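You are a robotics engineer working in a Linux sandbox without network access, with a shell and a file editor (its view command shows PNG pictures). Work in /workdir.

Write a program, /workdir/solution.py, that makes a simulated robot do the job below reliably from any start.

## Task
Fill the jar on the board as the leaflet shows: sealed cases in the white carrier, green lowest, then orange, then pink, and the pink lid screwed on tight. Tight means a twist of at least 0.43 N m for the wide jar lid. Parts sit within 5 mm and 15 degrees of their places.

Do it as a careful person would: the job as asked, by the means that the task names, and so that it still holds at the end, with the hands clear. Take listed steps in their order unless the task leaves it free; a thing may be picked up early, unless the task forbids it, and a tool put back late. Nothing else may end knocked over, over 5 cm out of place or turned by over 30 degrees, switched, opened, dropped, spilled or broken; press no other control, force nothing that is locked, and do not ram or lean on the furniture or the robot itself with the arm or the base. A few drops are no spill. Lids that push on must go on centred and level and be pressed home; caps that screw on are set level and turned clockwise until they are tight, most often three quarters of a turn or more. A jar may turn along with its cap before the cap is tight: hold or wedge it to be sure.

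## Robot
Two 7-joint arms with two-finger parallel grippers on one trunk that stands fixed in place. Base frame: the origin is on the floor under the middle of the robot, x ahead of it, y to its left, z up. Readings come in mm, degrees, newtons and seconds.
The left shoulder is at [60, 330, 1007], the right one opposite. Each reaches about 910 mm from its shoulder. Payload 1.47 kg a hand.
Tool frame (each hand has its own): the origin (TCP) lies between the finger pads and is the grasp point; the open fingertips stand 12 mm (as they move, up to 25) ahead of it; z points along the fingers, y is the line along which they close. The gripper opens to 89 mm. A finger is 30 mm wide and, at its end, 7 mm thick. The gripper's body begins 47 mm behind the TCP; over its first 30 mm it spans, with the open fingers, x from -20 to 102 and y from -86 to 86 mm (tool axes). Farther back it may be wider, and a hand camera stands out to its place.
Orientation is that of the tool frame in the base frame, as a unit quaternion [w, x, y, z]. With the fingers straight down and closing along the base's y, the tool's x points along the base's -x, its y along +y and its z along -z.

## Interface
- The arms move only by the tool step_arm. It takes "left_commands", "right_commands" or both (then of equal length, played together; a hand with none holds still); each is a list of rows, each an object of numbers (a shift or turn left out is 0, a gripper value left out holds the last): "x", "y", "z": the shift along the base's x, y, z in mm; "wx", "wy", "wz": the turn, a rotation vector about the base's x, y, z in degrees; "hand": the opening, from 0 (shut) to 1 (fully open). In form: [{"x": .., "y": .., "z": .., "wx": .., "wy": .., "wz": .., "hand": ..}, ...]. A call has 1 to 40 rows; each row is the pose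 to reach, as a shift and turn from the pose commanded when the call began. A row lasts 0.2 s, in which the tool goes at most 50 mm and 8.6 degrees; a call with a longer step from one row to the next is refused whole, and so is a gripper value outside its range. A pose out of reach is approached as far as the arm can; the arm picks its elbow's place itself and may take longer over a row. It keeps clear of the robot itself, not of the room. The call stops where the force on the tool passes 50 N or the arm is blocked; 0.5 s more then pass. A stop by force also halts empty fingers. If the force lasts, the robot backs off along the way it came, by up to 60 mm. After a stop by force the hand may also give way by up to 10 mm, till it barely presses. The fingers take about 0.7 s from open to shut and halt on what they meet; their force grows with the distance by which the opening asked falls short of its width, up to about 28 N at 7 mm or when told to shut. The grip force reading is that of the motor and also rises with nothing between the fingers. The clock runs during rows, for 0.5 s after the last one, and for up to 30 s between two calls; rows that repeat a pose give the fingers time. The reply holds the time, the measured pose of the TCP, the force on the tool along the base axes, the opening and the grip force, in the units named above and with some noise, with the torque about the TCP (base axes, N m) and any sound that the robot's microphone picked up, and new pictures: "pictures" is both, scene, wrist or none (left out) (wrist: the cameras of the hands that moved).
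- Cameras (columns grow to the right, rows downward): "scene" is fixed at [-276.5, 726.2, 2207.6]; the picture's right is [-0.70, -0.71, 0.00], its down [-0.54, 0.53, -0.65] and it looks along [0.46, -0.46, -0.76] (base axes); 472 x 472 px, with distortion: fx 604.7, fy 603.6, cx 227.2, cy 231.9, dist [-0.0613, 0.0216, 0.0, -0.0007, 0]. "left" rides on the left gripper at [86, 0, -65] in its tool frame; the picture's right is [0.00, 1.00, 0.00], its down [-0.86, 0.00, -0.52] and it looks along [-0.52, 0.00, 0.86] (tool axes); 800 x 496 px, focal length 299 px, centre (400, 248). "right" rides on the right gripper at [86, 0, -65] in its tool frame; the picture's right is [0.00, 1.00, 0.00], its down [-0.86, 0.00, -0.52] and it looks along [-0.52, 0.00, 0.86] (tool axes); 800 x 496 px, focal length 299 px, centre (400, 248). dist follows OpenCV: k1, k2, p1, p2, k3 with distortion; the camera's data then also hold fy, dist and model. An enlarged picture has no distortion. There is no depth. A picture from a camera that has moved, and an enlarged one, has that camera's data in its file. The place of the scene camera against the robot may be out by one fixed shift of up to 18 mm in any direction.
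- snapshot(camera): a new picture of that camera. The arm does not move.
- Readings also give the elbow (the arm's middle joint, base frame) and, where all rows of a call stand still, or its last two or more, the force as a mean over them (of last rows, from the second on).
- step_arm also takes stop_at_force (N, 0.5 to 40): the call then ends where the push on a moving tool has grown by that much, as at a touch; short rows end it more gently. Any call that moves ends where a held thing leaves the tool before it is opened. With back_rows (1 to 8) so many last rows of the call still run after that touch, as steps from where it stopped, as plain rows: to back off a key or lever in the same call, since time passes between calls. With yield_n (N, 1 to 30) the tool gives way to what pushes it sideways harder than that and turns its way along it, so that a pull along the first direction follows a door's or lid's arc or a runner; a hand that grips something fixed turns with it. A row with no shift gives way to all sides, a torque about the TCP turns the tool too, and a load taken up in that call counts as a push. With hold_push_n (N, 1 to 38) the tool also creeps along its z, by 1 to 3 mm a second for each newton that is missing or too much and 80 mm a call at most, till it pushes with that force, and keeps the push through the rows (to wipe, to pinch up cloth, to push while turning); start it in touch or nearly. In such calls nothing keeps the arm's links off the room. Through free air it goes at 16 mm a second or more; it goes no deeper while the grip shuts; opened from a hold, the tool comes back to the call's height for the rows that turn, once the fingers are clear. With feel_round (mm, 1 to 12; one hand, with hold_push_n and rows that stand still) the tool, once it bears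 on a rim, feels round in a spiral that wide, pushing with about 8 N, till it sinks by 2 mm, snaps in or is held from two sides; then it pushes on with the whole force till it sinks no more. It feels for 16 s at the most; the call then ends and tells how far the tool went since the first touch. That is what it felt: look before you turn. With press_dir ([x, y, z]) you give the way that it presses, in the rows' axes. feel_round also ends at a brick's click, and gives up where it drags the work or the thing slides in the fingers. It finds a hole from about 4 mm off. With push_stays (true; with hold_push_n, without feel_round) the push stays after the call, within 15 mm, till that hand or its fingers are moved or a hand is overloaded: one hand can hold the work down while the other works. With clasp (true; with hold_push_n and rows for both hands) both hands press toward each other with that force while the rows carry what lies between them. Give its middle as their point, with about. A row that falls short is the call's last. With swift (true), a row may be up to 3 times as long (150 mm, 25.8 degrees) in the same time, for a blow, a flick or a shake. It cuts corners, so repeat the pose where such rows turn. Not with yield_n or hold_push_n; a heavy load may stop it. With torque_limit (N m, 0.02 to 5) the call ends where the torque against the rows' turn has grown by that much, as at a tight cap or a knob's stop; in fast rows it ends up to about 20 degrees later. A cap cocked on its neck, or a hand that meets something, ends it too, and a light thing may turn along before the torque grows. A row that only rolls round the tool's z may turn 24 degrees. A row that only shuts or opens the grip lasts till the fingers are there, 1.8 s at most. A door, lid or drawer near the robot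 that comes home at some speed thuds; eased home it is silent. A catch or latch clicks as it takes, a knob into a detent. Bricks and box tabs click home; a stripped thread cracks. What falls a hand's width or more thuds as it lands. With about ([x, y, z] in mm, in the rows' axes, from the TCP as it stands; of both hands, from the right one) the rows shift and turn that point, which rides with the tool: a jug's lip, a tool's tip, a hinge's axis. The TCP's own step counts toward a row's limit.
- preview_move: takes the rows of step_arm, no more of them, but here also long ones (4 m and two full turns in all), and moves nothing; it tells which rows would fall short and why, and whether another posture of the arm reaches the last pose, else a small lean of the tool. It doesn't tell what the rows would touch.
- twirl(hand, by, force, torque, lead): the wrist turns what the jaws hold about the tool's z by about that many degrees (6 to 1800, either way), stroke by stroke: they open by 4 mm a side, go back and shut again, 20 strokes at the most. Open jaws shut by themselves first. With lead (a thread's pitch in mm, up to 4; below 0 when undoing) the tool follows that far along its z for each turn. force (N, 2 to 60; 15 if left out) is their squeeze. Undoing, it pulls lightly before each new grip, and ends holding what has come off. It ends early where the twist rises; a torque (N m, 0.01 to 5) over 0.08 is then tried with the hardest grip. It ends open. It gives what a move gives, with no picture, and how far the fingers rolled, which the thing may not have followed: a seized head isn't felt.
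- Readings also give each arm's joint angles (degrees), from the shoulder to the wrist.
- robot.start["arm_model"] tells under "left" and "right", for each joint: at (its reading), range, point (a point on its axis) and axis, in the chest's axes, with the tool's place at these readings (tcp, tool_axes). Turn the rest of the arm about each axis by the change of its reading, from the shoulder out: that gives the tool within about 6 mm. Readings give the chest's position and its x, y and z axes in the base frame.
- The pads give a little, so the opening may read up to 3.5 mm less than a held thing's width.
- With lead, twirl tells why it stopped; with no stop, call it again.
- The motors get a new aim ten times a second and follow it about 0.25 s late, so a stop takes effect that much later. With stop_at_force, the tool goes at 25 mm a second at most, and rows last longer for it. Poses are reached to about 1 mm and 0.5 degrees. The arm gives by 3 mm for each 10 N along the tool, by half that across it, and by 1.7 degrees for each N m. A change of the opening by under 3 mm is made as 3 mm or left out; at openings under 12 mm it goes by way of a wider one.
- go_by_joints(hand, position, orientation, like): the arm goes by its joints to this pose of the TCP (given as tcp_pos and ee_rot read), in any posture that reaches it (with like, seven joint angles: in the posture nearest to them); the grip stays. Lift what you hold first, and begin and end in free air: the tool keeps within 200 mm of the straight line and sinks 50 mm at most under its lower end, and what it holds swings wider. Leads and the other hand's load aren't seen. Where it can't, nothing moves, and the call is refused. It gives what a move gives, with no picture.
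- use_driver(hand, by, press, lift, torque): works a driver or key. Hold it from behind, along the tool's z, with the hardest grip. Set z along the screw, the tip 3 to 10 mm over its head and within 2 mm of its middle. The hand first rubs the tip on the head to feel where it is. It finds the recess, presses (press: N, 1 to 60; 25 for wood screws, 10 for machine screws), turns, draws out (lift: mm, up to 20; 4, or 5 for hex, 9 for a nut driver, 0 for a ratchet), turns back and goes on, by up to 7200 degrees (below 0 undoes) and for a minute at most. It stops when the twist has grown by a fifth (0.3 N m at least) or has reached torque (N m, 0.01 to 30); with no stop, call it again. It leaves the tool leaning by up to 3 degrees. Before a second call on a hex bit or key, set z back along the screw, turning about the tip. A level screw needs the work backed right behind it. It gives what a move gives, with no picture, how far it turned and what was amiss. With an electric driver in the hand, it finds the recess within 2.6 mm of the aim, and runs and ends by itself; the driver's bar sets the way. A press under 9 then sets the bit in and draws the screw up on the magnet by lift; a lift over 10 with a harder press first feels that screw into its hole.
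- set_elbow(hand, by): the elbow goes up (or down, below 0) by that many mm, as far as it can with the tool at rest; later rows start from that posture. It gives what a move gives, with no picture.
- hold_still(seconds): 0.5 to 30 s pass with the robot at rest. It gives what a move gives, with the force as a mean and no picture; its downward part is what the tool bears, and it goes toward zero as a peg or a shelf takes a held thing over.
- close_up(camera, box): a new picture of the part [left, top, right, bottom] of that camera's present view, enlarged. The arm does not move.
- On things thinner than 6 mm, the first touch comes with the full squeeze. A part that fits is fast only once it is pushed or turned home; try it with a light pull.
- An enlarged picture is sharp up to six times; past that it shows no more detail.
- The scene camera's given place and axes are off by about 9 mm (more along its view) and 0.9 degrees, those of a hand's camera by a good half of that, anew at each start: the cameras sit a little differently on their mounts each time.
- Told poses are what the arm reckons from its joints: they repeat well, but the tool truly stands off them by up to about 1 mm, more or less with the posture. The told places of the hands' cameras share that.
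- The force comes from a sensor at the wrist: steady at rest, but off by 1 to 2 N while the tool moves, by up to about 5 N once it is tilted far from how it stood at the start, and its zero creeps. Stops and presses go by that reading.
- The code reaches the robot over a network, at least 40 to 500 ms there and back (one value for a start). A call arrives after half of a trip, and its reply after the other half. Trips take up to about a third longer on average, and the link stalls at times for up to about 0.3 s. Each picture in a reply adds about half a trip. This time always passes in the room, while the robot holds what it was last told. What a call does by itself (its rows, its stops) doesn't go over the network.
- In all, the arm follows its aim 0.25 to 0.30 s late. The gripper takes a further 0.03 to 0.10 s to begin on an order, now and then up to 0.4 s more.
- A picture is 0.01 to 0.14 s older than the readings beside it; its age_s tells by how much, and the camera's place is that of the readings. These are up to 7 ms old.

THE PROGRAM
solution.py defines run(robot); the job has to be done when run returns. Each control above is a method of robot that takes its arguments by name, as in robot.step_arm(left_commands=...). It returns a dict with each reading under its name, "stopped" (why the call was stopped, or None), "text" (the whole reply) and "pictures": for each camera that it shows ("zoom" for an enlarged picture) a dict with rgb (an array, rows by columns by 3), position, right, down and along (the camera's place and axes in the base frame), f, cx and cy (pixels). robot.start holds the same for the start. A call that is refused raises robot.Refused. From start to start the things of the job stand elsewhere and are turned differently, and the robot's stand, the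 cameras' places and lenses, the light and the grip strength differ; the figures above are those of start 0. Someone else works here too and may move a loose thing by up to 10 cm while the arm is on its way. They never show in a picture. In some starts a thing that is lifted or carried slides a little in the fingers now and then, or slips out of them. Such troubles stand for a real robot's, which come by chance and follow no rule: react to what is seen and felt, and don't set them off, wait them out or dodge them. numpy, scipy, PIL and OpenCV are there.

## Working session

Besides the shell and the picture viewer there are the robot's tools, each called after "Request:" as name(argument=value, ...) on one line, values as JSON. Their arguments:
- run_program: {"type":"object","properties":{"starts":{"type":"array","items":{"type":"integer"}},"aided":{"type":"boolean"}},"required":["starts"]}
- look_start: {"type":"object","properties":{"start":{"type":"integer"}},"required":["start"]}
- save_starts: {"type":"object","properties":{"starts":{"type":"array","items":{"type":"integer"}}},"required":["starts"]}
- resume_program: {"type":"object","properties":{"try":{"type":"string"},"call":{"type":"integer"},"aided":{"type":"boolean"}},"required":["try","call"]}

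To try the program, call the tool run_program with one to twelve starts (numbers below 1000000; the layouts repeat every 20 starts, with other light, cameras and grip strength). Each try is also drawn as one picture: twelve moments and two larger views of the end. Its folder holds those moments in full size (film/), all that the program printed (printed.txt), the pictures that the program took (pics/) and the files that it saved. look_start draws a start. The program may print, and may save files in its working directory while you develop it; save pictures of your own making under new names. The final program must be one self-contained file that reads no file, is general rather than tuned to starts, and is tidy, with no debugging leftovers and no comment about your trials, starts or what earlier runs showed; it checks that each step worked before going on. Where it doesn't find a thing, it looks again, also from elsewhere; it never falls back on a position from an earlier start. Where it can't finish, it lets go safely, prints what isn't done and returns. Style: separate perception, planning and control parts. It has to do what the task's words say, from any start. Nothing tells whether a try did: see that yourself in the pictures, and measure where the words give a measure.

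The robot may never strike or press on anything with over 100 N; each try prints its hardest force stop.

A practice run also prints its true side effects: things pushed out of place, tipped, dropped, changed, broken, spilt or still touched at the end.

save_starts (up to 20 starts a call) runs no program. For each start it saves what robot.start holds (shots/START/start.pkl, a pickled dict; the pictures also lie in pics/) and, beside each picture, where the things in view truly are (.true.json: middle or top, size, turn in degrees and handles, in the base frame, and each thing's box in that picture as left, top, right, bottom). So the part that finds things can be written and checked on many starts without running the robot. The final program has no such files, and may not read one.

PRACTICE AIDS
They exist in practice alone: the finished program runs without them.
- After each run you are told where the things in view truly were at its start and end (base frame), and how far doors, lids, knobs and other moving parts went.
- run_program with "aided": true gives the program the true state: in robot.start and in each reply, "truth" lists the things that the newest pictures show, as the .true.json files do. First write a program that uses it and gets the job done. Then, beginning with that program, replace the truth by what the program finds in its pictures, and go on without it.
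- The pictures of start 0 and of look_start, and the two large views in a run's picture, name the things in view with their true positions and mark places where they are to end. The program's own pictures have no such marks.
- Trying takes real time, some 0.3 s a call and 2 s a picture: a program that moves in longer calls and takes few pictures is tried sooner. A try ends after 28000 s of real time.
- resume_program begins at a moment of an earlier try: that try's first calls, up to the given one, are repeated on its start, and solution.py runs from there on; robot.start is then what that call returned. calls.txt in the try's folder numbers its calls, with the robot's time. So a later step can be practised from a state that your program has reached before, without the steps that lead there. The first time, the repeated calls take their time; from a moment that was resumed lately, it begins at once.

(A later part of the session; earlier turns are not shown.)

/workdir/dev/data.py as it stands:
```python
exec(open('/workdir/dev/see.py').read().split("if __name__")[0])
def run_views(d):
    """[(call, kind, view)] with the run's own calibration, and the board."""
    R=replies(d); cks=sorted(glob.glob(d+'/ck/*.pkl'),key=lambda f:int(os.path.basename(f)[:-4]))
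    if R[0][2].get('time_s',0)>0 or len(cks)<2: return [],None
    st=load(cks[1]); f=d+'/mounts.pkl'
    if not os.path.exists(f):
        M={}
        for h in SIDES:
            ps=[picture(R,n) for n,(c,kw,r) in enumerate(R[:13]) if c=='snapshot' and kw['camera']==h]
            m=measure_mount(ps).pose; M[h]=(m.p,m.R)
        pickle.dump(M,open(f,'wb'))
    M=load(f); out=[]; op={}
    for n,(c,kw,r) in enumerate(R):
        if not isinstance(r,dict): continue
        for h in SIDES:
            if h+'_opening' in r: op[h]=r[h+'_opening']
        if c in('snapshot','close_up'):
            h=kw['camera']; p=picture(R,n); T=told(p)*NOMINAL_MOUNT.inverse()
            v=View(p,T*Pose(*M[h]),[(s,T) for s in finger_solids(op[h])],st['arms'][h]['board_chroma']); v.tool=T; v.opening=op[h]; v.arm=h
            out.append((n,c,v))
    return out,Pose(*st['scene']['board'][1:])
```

```bash
cd /workdir; ls runs/020_start303; grep -v drift runs/020_start303/log.txt | cut -c1-200 | sed -n 1,120p
```

```text
calls.txt
ck
film
film.png
log.txt
mounts.pkl
pics
printed.txt
replies.pkl
solution.py
[  0   0.0] ===== survey
[  1   1.5] r go_b  [ 330.1 -170.  1099.7] err [ 0.1  0.  -0.3  0.1 -0.1 -0.2] open 88.7 F [-0.1, -0.1, 0.0] T [0.02, -0.02, 0.0] j7 -149  
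[  2   2.7] l go_b  [ 329.9  170.  1100.5] err [-0.1  0.   0.5 -0.2 -0.3  0.1] open 88.7 F [0.0, -0.1, 0.0] T [0.01, 0.01, 0.0] j7 -150  
[  3   2.7]    measure_mount sup 0.95 [ 0.4  1.8 -1.2] yaw 0.2 tilt 0.2
[  4   2.7]    measure_mount sup 0.96 [ 1.4  2.9 -0.6] yaw -0.1 tilt 0.1
[  4   2.7]    find_board sup 0.41 [488.1  61.2 758.7] yaw -0.0 tilt 0.0
[  5   7.6] r go_b  [ 280.  -390.7 1280.3] err [ 0.  -0.7  0.3  0.1 -0.1 -0.1] open 88.7 F [-0.1, 0.2, -0.5] T [-0.02, -0.01, 0.01] j7 -119  
[  6   9.0] l go_b  [ 438.2  190.9 1008.3] err [ 0.1 -0.3 -0.4  0.1  0.1 -0.3] open 88.7 F [0.3, 0.5, 0.0] T [-0.07, 0.02, 0.01] j7 -159  
[  7   9.0]    measure_mount sup 0.96 [ 0.4  1.8 -1.2] yaw 0.2 tilt 0.2
[  9  12.1] l go_b  [ 280.   390.4 1280.7] err [ 0.   0.4  0.7  0.2 -0.3 -0.1] open 88.7 F [0.0, 0.4, -0.2] T [-0.04, 0.01, 0.0] j7 -119  
[ 10  14.1] r go_b  [ 437.7  -68.4 1008.6] err [-0.3  0.4 -0.1 -0.  -0.  -0.2] open 88.7 F [0.3, 0.2, -0.1] T [-0.03, 0.03, 0.01] j7 -158  
[ 11  14.1]    measure_mount sup 0.95 [ 1.3  2.9 -0.6] yaw -0.1 tilt 0.1
[ 12  14.1]    fit_jar sup 0.50 [486.7  60.5 760.3] yaw -0.1 tilt 0.0
[ 12  14.1]    fit_jar sup 0.54 [486.5  60.8 760.2] yaw -0.0 tilt 0.0
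[ 12  14.1]    spot carrier sup 0.74 [311.5  87.2 761.3] yaw 89.2 tilt 0.0 rested [311.3  86.9 760.2] 
[ 12  14.1]    spot green sup 0.46 [510.7 236.5 748.1] yaw -40.5 tilt 0.9 rested [501.9 233.4 769.3] seal 0.20
[ 12  14.1]    spot green sup 0.73 [426.8 243.5 761. ] yaw 128.2 tilt 6.4 rested [425.3 242.1 769.3] seal 0.37
[ 12  14.1]    spot orange sup 0.79 [412.5 172.8 769.5] yaw 18.0 tilt 1.3 rested [412.5 172.8 769.3] seal 0.45
[ 12  14.1]    spot orange sup 0.85 [421.3 -90.1 766.6] yaw 92.5 tilt 0.8 rested [420.9 -87.9 769.3] seal 0.93
[ 12  14.1]    spot orange sup 0.80 [383.9 -16.7 764.8] yaw -135.9 tilt 1.1 rested [383.7 -14.  769.3] seal 0.42
[ 12  14.1]    spot pink sup 0.61 [481.9 360.9 752. ] yaw 13.6 tilt 21.5 rested [478.1 355.  763.4] seal 0.31
[ 12  14.1]    spot pink sup 0.84 [488.3 -96.6 766. ] yaw 73.4 tilt 0.4 rested [487.1 -93.7 769.3] seal 0.72
[ 12  14.1]    spot pink sup 0.76 [282.4 195.2 763.3] yaw 38.9 tilt 25.6 rested [283.1 195.1 765.6] seal 0.73
[ 12  14.1]    spot carrier sup 0.50 [311.1  90.  757.4] yaw 87.4 tilt 0.0 rested [311.6  88.6 760.2] 
[ 12  14.1]    spot lid sup 0.81 [ 455.  -226.3  759.6] yaw -0.0 tilt 9.5 rested [ 455.2 -226.6  758.9] 
[ 12  14.1]    spot green sup 0.60 [504.  241.  760.9] yaw -39.7 tilt 0.7 rested [500.7 232.9 769.3] seal 0.30
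[ 12  14.1]    spot green sup 0.70 [425.  243.7 766.5] yaw 126.8 tilt 4.7 rested [424.5 241.  769.3] seal 0.45
[ 12  14.1]    spot green sup 0.61 [275.3 -54.3 762.2] yaw -167.9 tilt 16.8 rested [275.3 -54.3 762.3] seal 0.51
[ 12  14.1]    spot orange sup 0.81 [413.3 175.9 764.8] yaw 18.2 tilt 1.2 rested [412.7 172.4 769.3] seal 0.47
[ 12  14.1]    spot orange sup 0.79 [421.4 -87.5 769.7] yaw 91.6 tilt 5.2 rested [421.5 -87.5 769.3] seal 0.52
[ 12  14.1]    spot orange sup 0.82 [383.9 -12.5 768.9] yaw -137.6 tilt 7.8 rested [383.9 -12.6 769.3] seal 0.54
[ 12  14.1]    spot pink sup 0.62 [482.8 375.3 747.1] yaw 31.4 tilt 22.5 rested [477.  352.1 764.8] seal -0.01
[ 12  14.1]    spot pink sup 0.85 [490.1 -93.9 762. ] yaw 71.7 tilt 3.1 rested [487.5 -93.5 769.3] seal 0.51
[ 12  14.1]    spot pink sup 0.77 [283.  197.8 762.9] yaw 39.7 tilt 25.7 rested [283.8 195.5 765.7] seal 0.51
[ 12  14.1] ===== place_carrier
[ 12  14.1]    plan knob_move 0.4s ('right', 'carrier', '[311.6  88.6 760.2] yaw 87.4 tilt 0.0', 'grip', 'slant 0', 'bay', None, 'goal', '[486.5  60.8 764.2] yaw 60.0 tilt 0.0')
[ 13  31.0] r go_b  [311.3  88.9 973.2] err [-0.3  0.3  0.1  0.   0.2  0. ] open 88.7 F [-0.1, -0.2, -0.2] T [0.03, -0.02, 0.0] j7 152  
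[ 14  32.3] r step  [311.5  88.7 973.3] err [-0.1  0.1  0.2  0.   0.2  0. ] open 33.6 F [-0.2, -0.1, -0.2] T [0.03, -0.03, 0.0] j7 152  
[ 15  32.3]    spot carrier sup 0.61 [311.8  89.1 759.7] yaw 89.6 tilt 0.0 rested [311.8  89.  760.2] 
[ 15  32.3]    spot orange sup 0.80 [413.5 175.  767.3] yaw 18.6 tilt 3.3 rested [412.8 173.8 769.3] seal 0.47
[ 15  32.3]    spot orange sup 0.65 [386.1 -12.9 763.7] yaw -137.8 tilt 2.3 rested [384.5 -12.6 769.3] seal 0.69
[ 15  32.3]    spot pink sup 0.68 [283.1 205.9 753.4] yaw 40.6 tilt 22.1 rested [284.  198.3 764.3] seal 0.40
[ 15  32.3]    plan knob_move 0.7s ('right', 'carrier', '[311.8  89.  760.2] yaw 89.6 tilt 0.0', 'grip', 'slant 0', 'bay', None, 'goal', '[486.5  60.8 764.2] yaw 60.0 tilt 0.0')
[ 16  42.2] r go_b  [312.1  88.6 973.4] err [ 0.3 -0.4  0.3  0.1  0.1  0.2] open 33.6 F [-0.2, -0.1, -0.3] T [0.02, -0.03, 0.0] j7 -150  
[ 17  44.0] r step  [311.8  88.5 887. ] err [ 0.  -0.5 -0.1  0.1  0.1 -0.1] open 33.6 F [0.1, -0.3, -0.2] T [0.03, -0.01, 0.0] j7 -149  
[ 18  44.0]    fit ['carrier'] sup 0.72 [311.9  88.4 760.3] yaw 89.1 tilt 0.0 moved [ 0.2 -0.6  0.1  0.  -0.  -0.6]
[ 19  45.3] r step  [311.8  88.1 875.2] err [-0.1 -0.3 -0.1 -0.   0.   0.1] open 33.6 F [0.0, 0.0, -0.1] T [-0.01, 0.0, 0.0] j7 -148  
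[ 20  46.9] r step touch [312.5  88.1 856.8] err [ 0.6 -0.3 -0.5 -0.   0.   0.1] open 33.6 F [-0.1, -0.1, -0.1] T [0.01, -0.02, 0.0] j7 -148  
[ 21  48.2] r step  [312.5  88.2 857.1] err [ 0.6 -0.2 -0.2  0.1  0.   0.1] open 15.7 F [0.0, -0.1, 0.0] T [0.03, -0.01, 0.01] j7 -148  
[ 22  50.1] r step  [311.5  88.7 973.4] err [-0.3 -0.3  0.3  0.1 -0.1  0. ] open 15.7 F [-0.3, -0.1, -0.5] T [0.01, -0.05, 0.0] j7 -150  
[ 23  52.4] r go_b  [485.4  61.2 973.2] err [-1.1  0.4  0.1  0.1  0.1  0.1] open 15.7 F [-0.1, -0.1, -0.6] T [0.02, -0.01, 0.0] j7 -137  
[ 24  52.4]    fit ['carrier'] sup 0.59 [ 0.2 -0.  96. ] yaw 43.0 tilt 179.8 moved [ 0.2 -0.  -1.  -0.  -0.2  0.4]
[ 24  52.4]    fit_jar sup 0.34 [486.6  61.  760.1] yaw 0.0 tilt 0.0
[ 25  54.5] r step  [487.4  60.8 958.6] err [ 0.2 -0.3 -0.4  0.2 -0.1 -0.3] open 15.7 F [-0.2, -0.1, -0.5] T [0.01, -0.03, 0.0] j7 -137  
[ 26  59.7] r step touch [487.4  61.  860.8] err [ 0.2 -0.1  2.3  0.2 -0.1 -0.3] open 15.7 F [0.1, 0.2, 0.4] T [0.0, -0.02, 0.01] j7 -136 stopped in row 21 (right hand): the force on the tool changed 
[ 27  60.8] r step  [487.3  60.9 860.7] err [-0.1 -0.1 -0.1  0.   0.   0. ] open 33.9 F [0.1, 0.1, 0.0] T [-0.02, 0.01, 0.01] j7 -136  
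[ 28  62.3] r step  [486.7  60.7 925.2] err [-0.8 -0.2  0.1  0.   0.   0. ] open 33.9 F [-0.2, -0.1, -0.3] T [0.01, -0.03, 0.0] j7 -136  
[ 29  69.2] r go_b  [486.6  61.2 973.2] err [-0.   0.2  0.2  0.1 -0.2  0.1] open 33.9 F [0.0, 0.0, -0.2] T [0.0, 0.0, 0.0] j7 162  
[ 30  69.2]    find_carrier_in_jar sup 0.68 [-0.1  1.   3.9] yaw 180.0 tilt 0.0
[ 30  69.2]    BAYS 0 cover 0.00 0.00 0.00 | 
[ 30  69.2]    fit_jar sup 0.63 [486.8  61.4 760.1] yaw 0.1 tilt 0.0
[ 30  69.2]    CARRIER [ 0.3 -0.6 -0.2] yaw -0.0 tilt 0.0 
[ 30  69.2] ===== pack_case
[ 30  69.2]    plan case_move 0.1s ('right', 'green', '[424.5 241.  769.3] yaw 126.8 tilt 0.0', 'grip', 0, 'bay', 0, 'goal', '[459.   62.1 776.1] yaw -180.0 tilt 0.0')
[ 31  76.7] r go_b  [427.1 237.7 925.4] err [ 0.2 -0.1  0.3 -0.2 -0.3  0.1] open 33.9 F [0.1, -0.2, 0.0] T [0.03, 0.0, 0.0] j7 -69  
[ 32  77.8] r step  [427.1 237.6 925.2] err [ 0.2 -0.2  0.1 -0.2 -0.3 -0.1] open 45.2 F [0.1, 0.0, -0.1] T [0.0, 0.0, 0.0] j7 -69  
[ 33  77.8]    spot green sup 0.81 [500.8 232.4 768.1] yaw -38.9 tilt 1.8 rested [500.2 232.8 769.2] seal 0.54
[ 33  77.8]    spot green sup 0.77 [424.3 241.4 768.5] yaw 129.1 tilt 1.1 rested [424.2 241.6 769.2] seal 0.62
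[ 33  77.8]    spot orange sup 0.82 [412.2 172.6 769.1] yaw 17.8 tilt 0.3 rested [412.2 172.7 769.2] seal 0.53
[ 33  77.8]    spot pink sup 0.71 [282.7 194.8 765.4] yaw 38.1 tilt 25.7 rested [282.8 194.9 765.6] seal 1.37
[ 33  77.8]    spot pink sup 0.78 [477.5 353.4 764.2] yaw 17.9 tilt 22.5 rested [477.5 353.4 764.3] seal 0.69
[ 34  77.8]    spot green sup 0.80 [424.2 241.7 769. ] yaw 129.2 tilt 0.5 rested [424.2 241.8 769.2] seal 0.72
[ 34  77.8]    plan case_move 0.1s ('right', 'green', '[424.2 241.8 769.2] yaw 129.2 tilt 0.0', 'grip', 0, 'bay', 0, 'goal', '[459.   62.1 776.1] yaw -180.0 tilt 0.0')
[ 35  82.9] r step  [427.4 238.6 823.1] err [ 0.7 -0.1  0.4 -0.1 -0.3 -0.1] open 45.2 F [0.3, 0.1, 0.5] T [-0.02, 0.01, 0.0] j7 -71  
[ 36  82.9]    fit ['green'] sup 0.85 [423.9 241.8 768.9] yaw 129.2 tilt 0.4 moved [-0.3 -0.  -0.4 -0.4 -0.  -0.1]
[ 37  84.2] r step  [426.3 238.6 811.1] err [-0.1 -0.1  0.7  0.  -0.3 -0.1] open 45.2 F [0.0, -0.1, 0.0] T [0.01, -0.02, 0.01] j7 -71  
[ 38  85.7] r step touch [426.1 238.3 791.5] err [-0.3 -0.4 -0.9 -0.2 -0.2 -0.1] open 45.2 F [0.0, 0.0, 0.0] T [0.0, -0.02, 0.01] j7 -71  
[ 39  86.8] r step  [426.2 238.5 792.9] err [-0.2 -0.2  0.5 -0.1 -0.3 -0.1] open 34.8 F [0.0, 0.0, 0.1] T [0.0, -0.01, 0.01] j7 -71  
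[ 40  88.9] r step  [427.2 238.5 925.3] err [ 0.5 -0.2  0.2 -0.2  0.1 -0.1] open 34.8 F [0.0, 0.0, 0.3] T [-0.01, 0.01, 0.0] j7 -71  
[ 41  91.1] r go_b  [462.3  61.9 925.1] err [-0.7 -0.2 -0.  -0.   0.2 -0.1] open 34.8 F [-0.3, -0.1, -0.1] T [0.02, -0.05, 0.01] j7 -135  
[ 42  91.1]    fit ['green'] sup 0.84 [ 3.3  0.  23.3] yaw 140.8 tilt 179.9 moved [-0.7  0.  -0.2 -0.  -0.1  0.1]
[ 42  91.1]    fit ['carrier'] sup 0.54 [487.1  61.  764. ] yaw 180.0 tilt 0.0 moved [ 0.6 -1.   0.   0.  -0.  -0. ]
[ 43  92.7] r step  [463.3  61.3 895.3] err [ 0.4  0.3 -0.3  0.   0.  -0.2] open 34.8 F [-0.1, -0.1, 0.0] T [0.01, -0.03, 0.01] j7 -135  
[ 44  95.8] r step touch [462.7  61.4 836.3] err [-0.2  0.4  0.2  0.   0.  -0.2] open 34.8 F [0.1, -0.1, -0.1] T [0.01, 0.01, 0.0] j7 -135  
[ 45  97.3] r step  [462.7  61.4 836.3] err [-0.2  0.4  0.2  0.   0.  -0.2] open 38.9 F [0.0, -0.1, 0.0] T [0.01, 0.0, 0.0] j7 -135  
[ 46  99.0] r step  [462.6  62.  924.4] err [-0.4 -0.1 -0.7 -0.1  0.2 -0.2] open 38.9 F [-0.1, -0.1, -0.3] T [0.01, -0.03, 0.0] j7 -135  
[ 47  99.0]    fit ['carrier'] sup 0.56 [486.7  62.  764.1] yaw 179.7 tilt 0.0 moved [-0.4  1.   0.2  0.   0.  -0.3]
[ 47  99.0]    BAYS 0 cover 0.51 0.00 0.00 | 0: 0.1° -0.4 1.3 z0.4 t0.3 s0.61
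[ 47  99.0] ===== pack_case
[ 47  99.0]    plan case_move 0.1s ('right', 'green', '[275.3 -54.3 762.3] yaw -167.9 tilt 16.8', 'grip', 0, 'bay', 1, 'goal', '[500.3  38.1 776.2] yaw -60.3 tilt 0.0')
[ 48 102.2] r go_b  [278.6 -53.5 924.8] err [-0.7 -0.  -0.3 -0.2 -0.  -0.2] open 38.9 F [-0.1, -0.1, -0.2] T [0.01, -0.02, 0.01] j7 -140  
[ 49 103.3] r step  [278.9 -53.4 924.8] err [-0.4  0.1 -0.3 -0.2 -0.  -0.2] open 44.7 F [-0.1, -0.1, -0.2] T [0.01, -0.02, 0.01] j7 -140  
[ 50 103.3]    spot green sup 0.84 [276.1 -54.5 765.1] yaw -167.6 tilt 20.0 rested [276.7 -54.3 763.2] seal 0.60
[ 50 103.3]    spot orange sup 0.71 [384.6 -13.2 768.8] yaw -136.6 tilt 0.6 rested [384.3 -13.3 769.2] seal 0.71
[ 51 103.3]    spot green sup 0.86 [276.5 -54.6 764.2] yaw -167.9 tilt 21.6 rested [276.7 -54.6 763.9] seal 0.66
[ 51 103.3]    plan case_move 0.1s ('right', 'green', '[276.7 -54.6 763.9] yaw -167.9 tilt 21.6', 'grip', 0, 'bay', 1, 'goal', '[500.3  38.1 776.2] yaw -60.3 tilt 0.0')
[ 52 107.0] r step  [260.4 -52.6 815.2] err [-0.2 -0.   0.1  0.1 -0.1  0.2] open 44.7 F [-0.3, -0.2, 0.2] T [0.04, -0.05, 0.02] j7 -98  
[ 53 107.0]    fit ['green'] sup 0.78 [276.6 -54.1 763.7] yaw -168.0 tilt 21.0 moved [-0.1  0.5 -0.3  1.4  0.5  0.2]
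[ 54 108.3] r step  [265.2 -53.2 804.2] err [-0.1  0.2  0.4 -0.   0.1  0. ] open 44.7 F [-0.3, -0.1, 0.2] T [0.04, -0.05, 0.02] j7 -96  
[ 55 109.8] r step touch [271.4 -53.7 786.8] err [-0.4 -0.4 -0.2 -0.1  0.1  0.1] open 44.7 F [-0.1, -0.7, 0.2] T [0.1, -0.02, 0.05] j7 -88  
[ 56 110.9] r step  [271.4 -53.7 786.7] err [-0.4 -0.4 -0.3 -0.1  0.1  0.1] open 35.1 F [-0.1, -0.4, 0.1] T [0.07, -0.03, 0.03] j7 -88  
[ 57 112.9] r step  [279.7 -53.6 924.7] err [-0.9  0.2 -0.4 -0.   0.1  0.3] open 34.8 F [0.0, -0.3, 0.3] T [0.03, -0.01, 0.0] j7 -141  
[ 58 118.5] r go_b  [498.3  42.1 924.8] err [-0.   0.5 -0.3  0.2  0.   0.2] open 34.8 F [0.0, -0.2, -0.2] T [0.02, -0.01, 0.01] j7 100  
[ 59 118.5]    fit ['green'] sup 0.80 [ 3.4 -0.  22.7] yaw -139.4 tilt 179.9 moved [-0.6 -0.  -0.8 -0.   0.1 -0.2]
[ 59 118.5]    fit ['carrier'] sup 0.63 [485.2  62.8 764.4] yaw 179.5 tilt 0.0 moved [-1.5  0.8  0.3  0.  -0.  -0.2]
[ 60 120.1] r step  [496.9  41.6 895.2] err [-0.2 -0.2  0.3  0.1  0.1  0.1] open 34.8 F [0.0, 0.0, 0.1] T [0.01, -0.02, 0.01] j7 100  
[ 61 123.2] r step touch [496.9  41.6 835.8] err [-0.2 -0.2 -0.3  0.1  0.1  0.1] open 34.8 F [0.0, 0.0, -0.1] T [-0.01, -0.01, 0.0] j7 101  
[ 62 124.3] r step  [497.1  41.5 836. ] err [ 0.  -0.3 -0.1  0.1  0.1  0.1] open 38.9 F [0.1, -0.1, -0.1] T [0.01, 0.0, 0.0] j7 101  
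[ 63 126.0] r step  [498.5  40.9 925. ] err [ 0.2 -0.7 -0.1  0.2  0.  -0.3] open 38.9 F [0.1, -0.2, -0.2] T [0.03, 0.02, 0.01] j7 101  
[ 64 126.0]    fit ['carrier'] sup 0.65 [484.9  62.9 764.7] yaw 179.4 tilt 0.0 moved [-0.3  0.1  0.2  0.  -0.  -0.1]
[ 64 126.0]    BAYS 0 cover 0.80 0.58 0.00 | 0: -0.1° -0.8 1.9 z0.2 t0.7 s0.65 | 1: -2.0° 0.2 0.3 z0.2 t0.2 s0.63
[ 64 126.0] ===== pack_case
[ 64 126.0]    plan case_move 0.2s ('left', 'green', '[500.2 232.8 769.2] yaw -38.9 tilt 0.0', 'grip', 0, 'bay', 2, 'goal', '[498.9  86.6 776.8] yaw 59.4 tilt 0.0')
[ 65 133.0] r go_b  [ 280.  -390.2 1280. ] err [ 0.  -0.2  0.  -0.1 -0.1 -0.2] open 38.9 F [0.0, -0.1, 0.0] T [0.02, -0.01, 0.0] j7 -118  
[ 66 135.8] l go_b  [497.5 234.9 924.3] err [ 0.4 -0.4 -0.8  0.1  0.2 -0.3] open 88.7 F [0.6, 0.3, -0.2] T [-0.03, 0.07, 0.0] j7 -27  
[ 67 137.1] l step  [497.5 235.1 924.6] err [ 0.4 -0.2 -0.5 -0.1  0.1  0.2] open 44.4 F [0.4, 0.6, 0.2] T [-0.07, 0.05, 0.01] j7 -26  
[ 68 137.1]    spot green sup 0.33 [495.4 237.  757.6] yaw -39.6 tilt 0.5 rested [498.7 234.3 769.2] seal 0.49
[ 68 137.1]    spot orange sup 0.77 [409.1 172.9 766.9] yaw 17.4 tilt 2.7 rested [410.7 173.  769.2] seal 0.80
[ 69 142.0] l go_b  [ 436.7  191.5 1010.1] err [ 0.1  0.1 -0.  -0.  -0.2  0.2] open 44.4 F [0.1, 0.4, 0.8] T [-0.04, -0.02, 0.0] j7 -159  
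[ 70 143.3] l step  [ 436.6  191.5 1010.1] err [-0.   0.1 -0.  -0.  -0.2  0.2] open 88.7 F [0.1, 0.4, 0.9] T [-0.04, -0.03, 0.0] j7 -159  
```

```bash
cd /workdir; cat dev/lib.py | head -40; timeout 550 python3 /tmp/jb.py 2>&1 | cut -c1-200
```

```text
import sys,glob,pickle,os,time,json
for _f in sorted(glob.glob('/workdir/src/*.py')):
    exec(compile(open(_f).read(),_f,'exec'),globals())
from PIL import Image
np.set_printoptions(suppress=True,precision=2,linewidth=170)
def load(f): return pickle.load(open(f,'rb'))
def told(p): return Pose(p['position'],Rotation.from_matrix(np.c_[p['right'],p['down'],p['along']]).as_matrix())
def show_img(view,s=1):
    im=view.rgb; im=np.clip(255*(im/np.percentile(im,98))**0.8,0,255).astype(np.uint8)
    return cv2.resize(im,None,fx=s,fy=s,interpolation=cv2.INTER_CUBIC) if s!=1 else im.copy()
def dots(im,px,c=(0,255,255),s=1,r=1):
    for u in px:
        if np.all(np.abs(u)<1e4): cv2.circle(im,(int(round(((u[0]+.5)*s-.5)*16)),int(round(((u[1]+.5)*s-.5)*16))),int(r*16),c,-1,cv2.LINE_AA,4)
    return im
def tile(ims,cols,out='/tmp/a.png'):
    h=max(i.shape[0] for i in ims);w=max(i.shape[1] for i in ims)
    W=np.zeros((h*((len(ims)+cols-1)//cols),w*cols,3),np.uint8)
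    for k,i in enumerate(ims): W[h*(k//cols):h*(k//cols)+i.shape[0],w*(k%cols):w*(k%cols)+i.shape[1]]=i if i.ndim==3 else i[...,None]
    Image.fromarray(W).save(out)
def text(im,t,xy=(4,16),c=(255,255,0),s=0.5):
    cv2.putText(im,t,tuple(int(v) for v in xy),0,s,(0,0,0),3); cv2.putText(im,t,tuple(int(v) for v in xy),0,s,c,1); return im
def qpose(p,q): return Pose(p,Rotation.from_quat([*q[1:],q[0]]).as_matrix())
_mounts={}
def mount_of(d,h):
    f=f'{d}/{h}_mount.pkl'
    if not os.path.exists(f):
        if os.path.exists(f'{d}/{h}_s0.pkl'): ps=[load(g) for g in (f'{d}/{h}_s0.pkl',f'{d}/{h}_s1.pkl') if os.path.exists(g)]
        else: ps=[load('/workdir/shots/%s/start.pkl'%d.split('start')[-1])['pictures'][h]]
        m=measure_mount(ps); pickle.dump((m.pose.p,m.pose.R),open(f,'wb'))
    return Pose(*load(f))
def dview(d,name,src='told'):
    p=load(f'{d}/{name}.pkl'); h=p['cam']
    T=told(p)*NOMINAL_MOUNT.inverse() if src=='told' else qpose(p[h+'_p'],p[h+'_q'])
    v=View(p,T*mount_of(d,h)); v.tool=T; return v
def truth(d,name): return [t for t in load(d+'/truth.pkl') if t['name']==name]
DS=['/workdir/runs/009_start%d'%n for n in(25,3,28,14)]
def rectify(v,pose,half,s=4,grid_=10,hy=None):
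    hy=hy or half
    g=np.stack(np.meshgrid(np.arange(-half,half,1/s)+.5/s,-(np.arange(-hy,hy,1/s)+.5/s)),-1)
    im=sample(show_img(v),v.project(pose.apply(np.concatenate([g,g[...,:1]*0],-1)))).copy()
300   8 l cam  134  rim  -2.8  -0.7 s0.58 foot  -2.7  -0.9 s0.53 chocks  -1.4   0.1 s0.38 all  -2.5  -1.3  -0.7
300  12 r cam -134  rim  -0.2  -1.1 s0.55 foot  -0.3  -1.2 s0.50 chocks  -0.5  -0.7 s0.47 all  -0.1  -0.8  -0.4
300  29 r cam -119  rim   0.2  -0.7 s0.65 foot   0.3  -0.7 s0.55 chocks   0.3  -0.7 s0.43 all   0.4  -0.5  -0.5
300 152 l cam -178  rim  -2.8   0.0 s0.58 foot  -2.6  -0.1 s0.52 chocks  -1.5   0.3 s0.42 all  -2.6  -0.2  -0.4
300 206 l cam -178  rim  -2.9   0.0 s0.60 foot  -2.5  -0.1 s0.45 chocks  -1.4   0.0 s0.37 all  -2.2  -0.2  -0.9
300 226 l cam -178  rim  -2.4   0.0 s0.57 foot  -2.1  -0.2 s0.42 chocks  -0.6  -0.3 s0.33 all  -2.0  -0.2  -0.7
300 237 l cam -178  rim  -2.1  -0.3 s0.58 foot  -1.9  -0.4 s0.45 chocks  -0.4  -0.6 s0.34 all  -1.7  -0.3  -0.4  carrier err  -0.6   1.1   0.0
301   8 l cam  135  rim  -0.9   0.1 s0.46 foot  -1.1  -0.1 s0.48 chocks  -1.5  -0.5 s0.48 all  -1.0  -0.3  -0.4
301  12 r cam -132  rim  -0.4  -1.8 s0.40 foot   0.6   0.2 s0.35 chocks  -0.0  -1.6 s0.43 all   0.0  -1.3  -0.7
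301  30 r cam -174  rim  -0.2  -0.4 s0.39 foot  -0.1  -0.8 s0.49 chocks   0.2  -0.7 s0.36 all   0.0  -0.8  -0.5
301 216 l cam  170  rim   0.1   0.1 s0.62 foot   0.0  -0.1 s0.36 chocks  -0.2  -1.1 s0.21 all   0.2   0.0  -0.2  carrier err   1.5   1.7  -0.8
302   8 l cam  131  rim  -0.4   0.0 s0.54 foot  -0.2   0.1 s0.55 chocks  -0.5  -0.5 s0.60 all  -0.0  -0.4  -0.5
302  12 r cam -132  rim  -0.8  -2.0 s0.56 foot  -0.7  -1.9 s0.53 chocks  -0.3  -1.7 s0.47 all  -0.4  -1.5  -0.7
302  40 l cam  166  rim  -0.3  -0.4 s0.59 foot  -0.4  -0.4 s0.61 chocks  -0.1  -1.1 s0.48 all  -0.4  -0.5  -0.0
302 211 r cam -120  rim  -0.3  -1.1 s0.78 foot  -0.1  -1.2 s0.48 chocks  -0.1  -0.8 s0.50 all  -0.1  -0.9  -0.7  carrier err   0.5   0.8  -1.4
303   8 l cam  133  rim  -1.0   1.3 s0.59 foot  -1.2   1.3 s0.61 chocks  -1.4   0.4 s0.53 all  -0.7   0.8  -0.8
303  12 r cam -130  rim  -0.3   0.3 s0.55 foot  -0.1   0.4 s0.49 chocks   0.2   0.5 s0.62 all   0.2   0.8  -0.7
303  30 r cam -121  rim  -0.5   0.9 s0.64 foot  -0.3   1.2 s0.65 chocks  -0.2   1.2 s0.55 all  -0.2   1.4  -0.7
304   8 l cam  134  rim   0.7  -0.5 s0.56 foot   0.8  -0.5 s0.65 chocks   0.5  -0.9 s0.61 all   0.9  -0.8  -0.3
304  12 r cam -131  rim  -0.5  -1.6 s0.56 foot  -0.5  -1.4 s0.53 chocks  -0.0  -1.3 s0.51 all  -0.1  -1.0  -0.9
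304  29 r cam -120  rim  -0.6  -1.6 s0.61 foot  -0.2  -1.2 s0.58 chocks  -0.4  -0.3 s0.53 all   0.1  -0.8  -1.4
304  92 l cam  170  rim   1.7  -0.6 s0.61 foot   1.8  -0.7 s0.57 chocks   0.5  -0.7 s0.49 all   1.6  -0.7   0.2
304 197 l cam  169  rim   1.6  -0.9 s0.68 foot  -0.2  -0.8 s0.28 chocks  -0.9   0.6 s0.41 all   1.5  -0.9   0.2
304 208 l cam  170  rim   1.4  -0.7 s0.68 foot  -0.2  -0.7 s0.25 chocks  -1.1   0.6 s0.38 all   1.6  -0.8  -0.1  carrier err   2.2   1.1  -1.0
305   8 l cam  135  rim  -0.4  -0.2 s0.57 foot  -0.6  -0.3 s0.53 chocks  -1.0  -0.7 s0.55 all  -0.4  -0.4  -0.2
305  12 r cam -129  rim  -0.0  -2.1 s0.32 foot   0.4  -0.1 s0.42 chocks  -0.1  -2.1 s0.54 all  -0.1  -1.8  -0.5
305  29 r cam -105  rim   0.2  -0.9 s0.53 foot   0.3  -1.1 s0.58 chocks   0.2  -0.9 s0.49 all   0.3  -0.8  -0.3
305  82 l cam  170  rim  -0.2  -0.1 s0.60 foot  -0.3  -0.1 s0.56 chocks   0.5  -0.4 s0.42 all  -0.3  -0.1   0.0
305  95 l cam  169  rim  -0.1   0.1 s0.60 foot  -0.2   0.0 s0.58 chocks   0.6  -0.2 s0.41 all  -0.1   0.1   0.0
305 220 l cam  168  rim  -0.2   0.0 s0.66 foot  -0.3  -0.0 s0.38 chocks  -0.2  -1.0 s0.28 all  -0.1  -0.0  -0.1  carrier err   0.6   1.9  -0.5
306   8 l cam  133  rim   0.8   0.9 s0.46 foot   0.7   1.1 s0.50 chocks   0.4   0.7 s0.51 all   0.8   0.9  -0.2
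306  12 r cam -132  rim  -0.2  -2.2 s0.46 foot   0.6  -0.0 s0.39 chocks  -0.3  -1.4 s0.43 all   0.2  -1.4  -1.0
306  29 r cam -120  rim  -0.4  -1.0 s0.53 foot  -0.0  -0.8 s0.54 chocks   0.1  -0.7 s0.49 all  -0.0  -0.6  -0.8
306 220 l cam  165  rim   1.8   0.8 s0.67 foot  -0.2   1.0 s0.25 chocks  -0.6   1.7 s0.40 all   1.7   0.9   0.3
306 231 l cam  165  rim   0.9   1.2 s0.67 foot   0.9   1.2 s0.37 chocks   0.3   0.6 s0.32 all   0.9   1.1   0.0
306 242 l cam  165  rim   0.5   1.6 s0.67 foot   0.6   1.6 s0.36 chocks   0.5   0.3 s0.34 all   0.5   1.6   0.2
306 261 l cam  164  rim   0.3   1.7 s0.66 foot   0.5   1.4 s0.38 chocks   0.2   0.3 s0.31 all   0.6   1.6  -0.2  carrier err   2.0   0.8  -1.1
307   8 l cam  134  rim   1.1  -0.6 s0.55 foot   1.1  -0.5 s0.56 chocks   0.8  -0.7 s0.62 all   1.0  -0.5  -0.0
307  12 r cam -129  rim   0.1  -0.3 s0.60 foot   1.5   1.2 s0.48 chocks   0.6  -0.1 s0.59 all   0.6   0.1  -0.4
307  30 r cam -119  rim   0.3   0.5 s0.63 foot   0.6   0.6 s0.64 chocks  -0.1   0.5 s0.50 all   0.5   0.8  -0.5
307 192 l cam  167  rim   0.7  -1.0 s0.61 foot   0.4  -1.0 s0.44 chocks   1.2  -1.0 s0.32 all   0.9  -1.0  -0.4  carrier err   1.9   0.1  -0.3
308   8 l cam  130  rim   0.1   1.1 s0.52 foot   0.4   1.3 s0.55 chocks   0.1   0.5 s0.58 all   0.5   0.6  -0.7
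308  12 r cam -129  rim   0.4  -0.1 s0.55 foot   0.8  -0.1 s0.49 chocks   0.9  -0.1 s0.61 all   0.9  -0.0  -0.0
308  40 l cam  118  rim   0.5   0.7 s0.64 foot   0.7   0.7 s0.69 chocks   0.5  -0.0 s0.51 all   0.7   0.2  -0.8
308 205 l cam  117  rim   1.5   0.7 s0.75 foot   1.9   0.6 s0.62 chocks   0.3   1.2 s0.40 all   1.8   0.3  -0.6
308 232 l cam  117  rim   1.4   0.5 s0.75 foot   1.8   0.4 s0.63 chocks   0.7   0.6 s0.39 all   1.7   0.1  -0.6
308 252 l cam  117  rim   1.6   0.6 s0.78 foot   1.9   0.5 s0.63 chocks   0.7   0.7 s0.37 all   1.8   0.2  -0.7  carrier err   1.5   0.4  -0.6
309   8 l cam  129  rim   0.9  -0.0 s0.41 foot   1.2   0.2 s0.53 chocks   0.8  -0.4 s0.64 all   1.2  -0.2  -0.3
309  12 r cam -130  rim   1.2  -1.1 s0.56 foot   1.6  -1.1 s0.53 chocks   1.6  -1.2 s0.55 all   1.6  -0.8  -0.4
309  29 r cam -116  rim   1.1  -0.6 s0.67 foot   1.5  -0.2 s0.68 chocks   1.4  -0.2 s0.51 all   1.4  -0.1  -0.6
```

```bash
cd /workdir; ls runs/020_start301/film; tail -5 runs/020_start301/calls.txt; grep -v drift runs/020_start301/log.txt | cut -c1-220 | tail -32
```

```text
00_0s.png
01_21s.png
02_58s.png
03_75s.png
04_98s.png
05_122s.png
06_161s.png
07_191s.png
08_248s.png
09_296s.png
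10_368s.png
11_438s.png
233 430.3 s twirl
234 431.4 s step_arm
235 431.5 s close_up
236 433.0 s step_arm
237 437.5 s go_by_joints
[216 379.2]    find_lid_on_jar sup 0.13 [-0.7 -1.9 87. ] yaw -0.0 tilt 11.2
[216 379.2]    find_carrier_in_jar sup 0.48 [1.2 0.4 4.2] yaw -179.4 tilt 0.0
[216 379.2]    BAYS 2 cover 0.91 0.89 0.85 | 0: -0.5° 1.4 0.1 z-0.2 t0.4 s0.70 | 1: -0.1° 0.6 -1.4 z0.4 t1.2 s0.71 | 2: -0.2° -0.4 0.9 z0.1 t0.6 s0.76
[216 379.2]    fit_jar sup 0.38 [587.7 -40.  760.1] yaw 0.1 tilt 0.0
[216 379.2]    CARRIER [-0.8  0.3  0.2] yaw 0.4 tilt 0.0 
[216 379.2] ===== close_jar
[216 379.2]    plan knob_move 0.6s ('right', 'lid', '[ 583.7 -224.9  760. ] yaw 0.0 tilt 0.0', 'grip', 'slant 0', 'bay', None, 'goal', '[587.7 -40.  848.9] yaw -29.9 tilt 0.0')
[217 386.6] l go_b  [ 280.1  389.5 1279.7] err [ 0.1 -0.5 -0.3 -0.   0.  -0.2] open 34.1 F [0.1, 0.3, 0.1] T [-0.04, 0.01, -0.01] j7 -119  
[218 393.0] r go_b  [ 583.6 -225.2  926.2] err [-0.1 -0.3  0.3 -0.1  0.2  0.1] open 38.8 F [-0.2, 0.1, -0.5] T [-0.03, -0.05, 0.0] j7 161  
[219 394.1] r step  [ 583.6 -225.2  926.3] err [-0.1 -0.3  0.4 -0.1  0.2  0.1] open 45.9 F [-0.1, 0.3, -0.3] T [-0.05, -0.04, 0.0] j7 161  
[220 394.1]    spot lid sup 0.45 [ 585.5 -225.3  760.9] yaw -0.0 tilt 2.7 rested [ 585.8 -225.1  760.1] 
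[220 394.1]    plan knob_move 0.1s ('right', 'lid', '[ 585.8 -225.1  760.1] yaw -0.0 tilt 0.0', 'grip', 'slant 0', 'bay', None, 'goal', '[587.7 -40.  848.9] yaw -29.9 tilt 0.0')
[221 396.3] r step  [ 586.1 -224.7  840.2] err [ 0.3  0.4  0.3 -0.1  0.3  0.2] open 45.9 F [-0.3, 0.7, 0.2] T [-0.12, -0.07, 0.0] j7 160  
[222 396.3]    fit ['lid'] sup 0.48 [ 584.3 -225.5  759.6] yaw -0.3 tilt 0.2 moved [-1.4 -0.4 -0.4 -0.1 -0.1 -0.3]
[223 397.5] r step  [ 584.1 -225.6  827.6] err [-0.2 -0.1  0.2 -0.   0.1 -0.1] open 45.9 F [-0.2, 0.5, 0.2] T [-0.08, -0.05, 0.0] j7 161  
[224 399.0] r step touch [ 584.3 -226.   809.3] err [-0.  -0.5 -0.1 -0.   0.1 -0.1] open 45.9 F [-0.3, 0.6, -0.2] T [-0.1, -0.06, 0.0] j7 160  
[225 400.3] r step  [ 584.4 -226.   809.4] err [ 0.1 -0.5 -0.  -0.   0.1 -0.1] open 27.6 F [-0.3, 0.3, 0.0] T [-0.05, -0.06, 0.0] j7 160  
[226 402.1] r step  [ 585.3 -225.5  925.8] err [-0.5 -0.4 -0.1 -0.   0.1  0.3] open 27.6 F [-0.5, 0.0, -0.8] T [-0.01, -0.09, 0.0] j7 160  
[227 409.2] r go_b  [587.7 -40.  926.1] err [-0.   0.   0.2 -0.1 -0.  -0.2] open 27.3 F [0.5, 0.3, -0.6] T [-0.04, 0.06, 0.0] j7 -150  
[228 409.2]    fit ['lid'] sup 0.42 [-0.  -0.1 52.8] yaw -176.7 tilt 179.9 moved [-0.  -0.1  2.9  0.1  0.  -0.1]
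[228 409.2]    fit_jar sup 0.33 [587.7 -42.1 759.9] yaw -0.2 tilt 0.0
[229 410.5] r step  [587.3 -42.1 915.9] err [-0.3 -0.   0.2  0.1 -0.1  0.1] open 27.3 F [0.1, 0.7, 0.0] T [-0.11, -0.01, 0.0] j7 -150  
[230 412.1] r step touch [586.9 -41.3 902. ] err [-0.7  0.8  8.5  0.1 -0.1  0.1] open 27.3 F [-0.5, 1.0, 0.5] T [-0.1, -0.01, 0.0] j7 -150 stopped in row 5 (right hand): the force on the tool changed by as muc 
[231 413.2] r step  [587.9 -41.7 901.6] err [ 1.  -0.4 -0.4  0.   0.   0. ] open 46.5 F [0.0, 0.6, -0.1] T [-0.09, -0.01, 0.0] j7 -150  
[232 413.2]    find_lid_on_jar sup 0.47 [-0.4  1.4 88.6] yaw 0.0 tilt 0.2
[233 430.3] r twir  [586.9 -41.  899.2] err [0. 0. 0. 0. 0. 0.] open 41.2 F [-0.2, 0.6, 0.1] T [-0.09, -0.04, -0.01] j7 58 the twist at the wrist rose to the torque asked for fingers rolled: 267.0; strokes: 3; stopped: t
[234 431.4] r step  [586.9 -41.  899.2] err [0. 0. 0. 0. 0. 0.] open 45.9 F [0.0, 0.5, 0.2] T [-0.08, -0.01, -0.01] j7 58  
[235 431.4]    find_lid_on_jar sup 0.63 [ 0.4  0.9 84.9] yaw 0.0 tilt 0.2
[236 433.0] r step  [587.2 -40.8 929.4] err [0.1 0.1 0.2 0.  0.  0. ] open 45.9 F [0.0, 0.5, 0.0] T [-0.07, -0.02, 0.0] j7 59  
[236 433.0] ===== leave
[237 437.5] r go_b  [ 279.5 -390.1 1279.3] err [-0.5 -0.1 -0.7 -0.2 -0.   0.2] open 45.9 F [0.1, 0.3, 0.1] T [-0.05, 0.0, 0.0] j7 -119  
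[237 437.5] PRINT Done: the jar is filled and its lid is tight.
```

View /workdir/runs/020_start301/film.png

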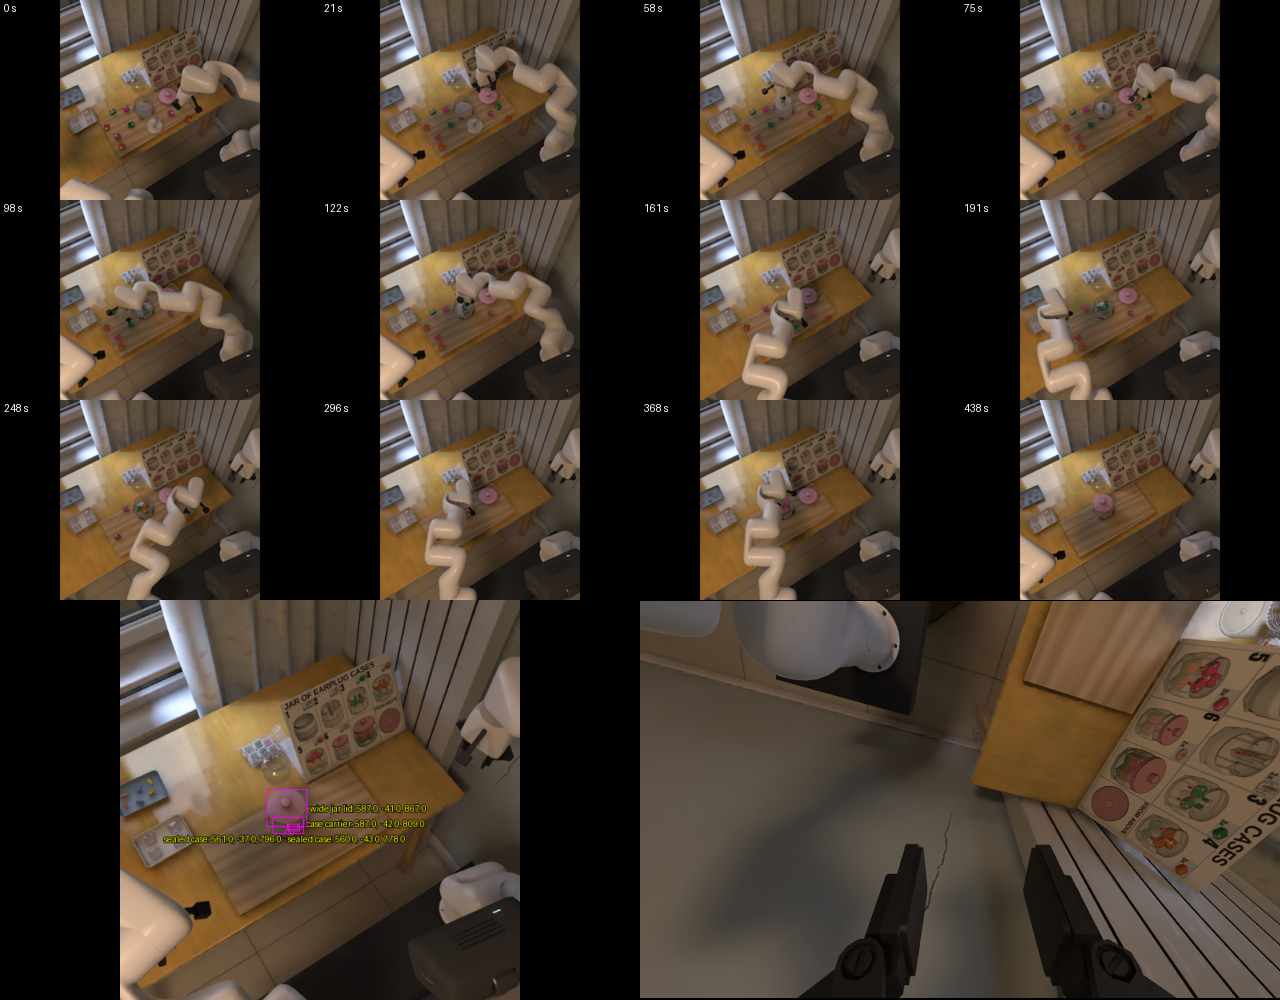

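```bash
cd /workdir; grep -h "PRINT Trouble" runs/0{17,18,19,20,21,22,23}_*/log.txt | sed 's/.*PRINT //' | sort | uniq -c | sort -rn; for f in $(grep -l "slipped" runs/*/log.txt); do echo $f; grep -v drift $f | grep -B3 "slipped" | cut -c1-170; done
```

```text
     16 Trouble: the carrier is not seen in the same place twice.
      2 Trouble: the pink case is not seen in the same place twice.
      2 Trouble: the pink case has shifted in the fingers.
      2 Trouble: the carrier is no longer where it was seen.
      1 Trouble: the orange case is no longer where it was seen.
      1 Trouble: the jar is not seen where it was.
      1 Trouble: the green case slipped out of the fingers.
      1 Trouble: the green case is no longer where it was seen.
runs/018_start106/log.txt
    try: return _cmd(self,control,goal,**kw)
                ~~~~^^^^^^^^^^^^^^^^^^^^^^^^
  File "solution.py", line 1218, in command
    raise Trouble(f"the {lost.name} slipped out of the fingers")
<run_path>.Trouble: the green case slipped out of the fingers
runs/018_start146/log.txt
    try: return _cmd(self,control,goal,**kw)
                ~~~~^^^^^^^^^^^^^^^^^^^^^^^^
  File "solution.py", line 1218, in command
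    raise Trouble(f"the {lost.name} slipped out of the fingers")
<run_path>.Trouble: the green case slipped out of the fingers
runs/020_start305/log.txt
[ 75 129.2] l go_b  [296.   59.3 925.5] err [ 0.2 -0.3  0.2  0.2 -0.   0.2] open 34.8 F [-0.1, -0.2, 0.2] T [0.04, 0.0, 0.01] j7 138  
[ 76 130.8] l step  [295.1  59.6 804.5] err [-0.7  0.  -0.3  0.2 -0.   0.2] open 34.8 F [-0.7, 0.1, 0.1] T [-0.01, -0.09, 0.01] j7 139  
[ 77 132.1] l step touch [296.1  57.9 805.2] err [ 0.3 -1.7 11.9 -0.2 -0.5  0. ] open 20.8 F [-1.6, 0.4, 4.1] T [0.01, -0.1, 0.01] j7 139 stopped in row 3 (left hand): th
[ 77 132.1] PRINT Trouble: the green case slipped out of the fingers.
runs/021_start324/log.txt
    try: return _cmd(self,control,goal,**kw)
                ~~~~^^^^^^^^^^^^^^^^^^^^^^^^
  File "solution.py", line 1311, in command
    raise Trouble(f"the {lost.name} slipped out of the fingers")
<run_path>.Trouble: the orange case slipped out of the fingers
runs/022_start381/log.txt
    try: return _cmd(self,control,goal,**kw)
                ~~~~^^^^^^^^^^^^^^^^^^^^^^^^
  File "solution.py", line 1311, in command
    raise Trouble(f"the {lost.name} slipped out of the fingers")
<run_path>.Trouble: the green case slipped out of the fingers
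runs/023_start384/log.txt
[ 38  62.5] r step touch [449.5 150.5 792.1] err [-0.5  0.2 -0.6 -0.3  0.   0.3] open 44.9 F [-0.2, -0.1, 0.3] T [0.0, -0.03, 0.0] j7 -60  
[ 39  63.8] r step  [449.6 150.6 792.3] err [-0.4  0.3 -0.4 -0.2 -0.1  0.3] open 34.7 F [-0.5, -0.2, 0.4] T [0.03, -0.06, 0.0] j7 -60  
[ 40  65.8] r step  [450.1 150.5 925.6] err [ 0.2 -0.   0.5 -0.2 -0.1  0.2] open 24.2 F [-0.1, 0.4, 0.1] T [-0.05, 0.0, 0.01] j7 -60 stopped in row 6 (right hand): the he
[ 40  65.8] PRINT trouble the orange case slipped out of the fingers
```

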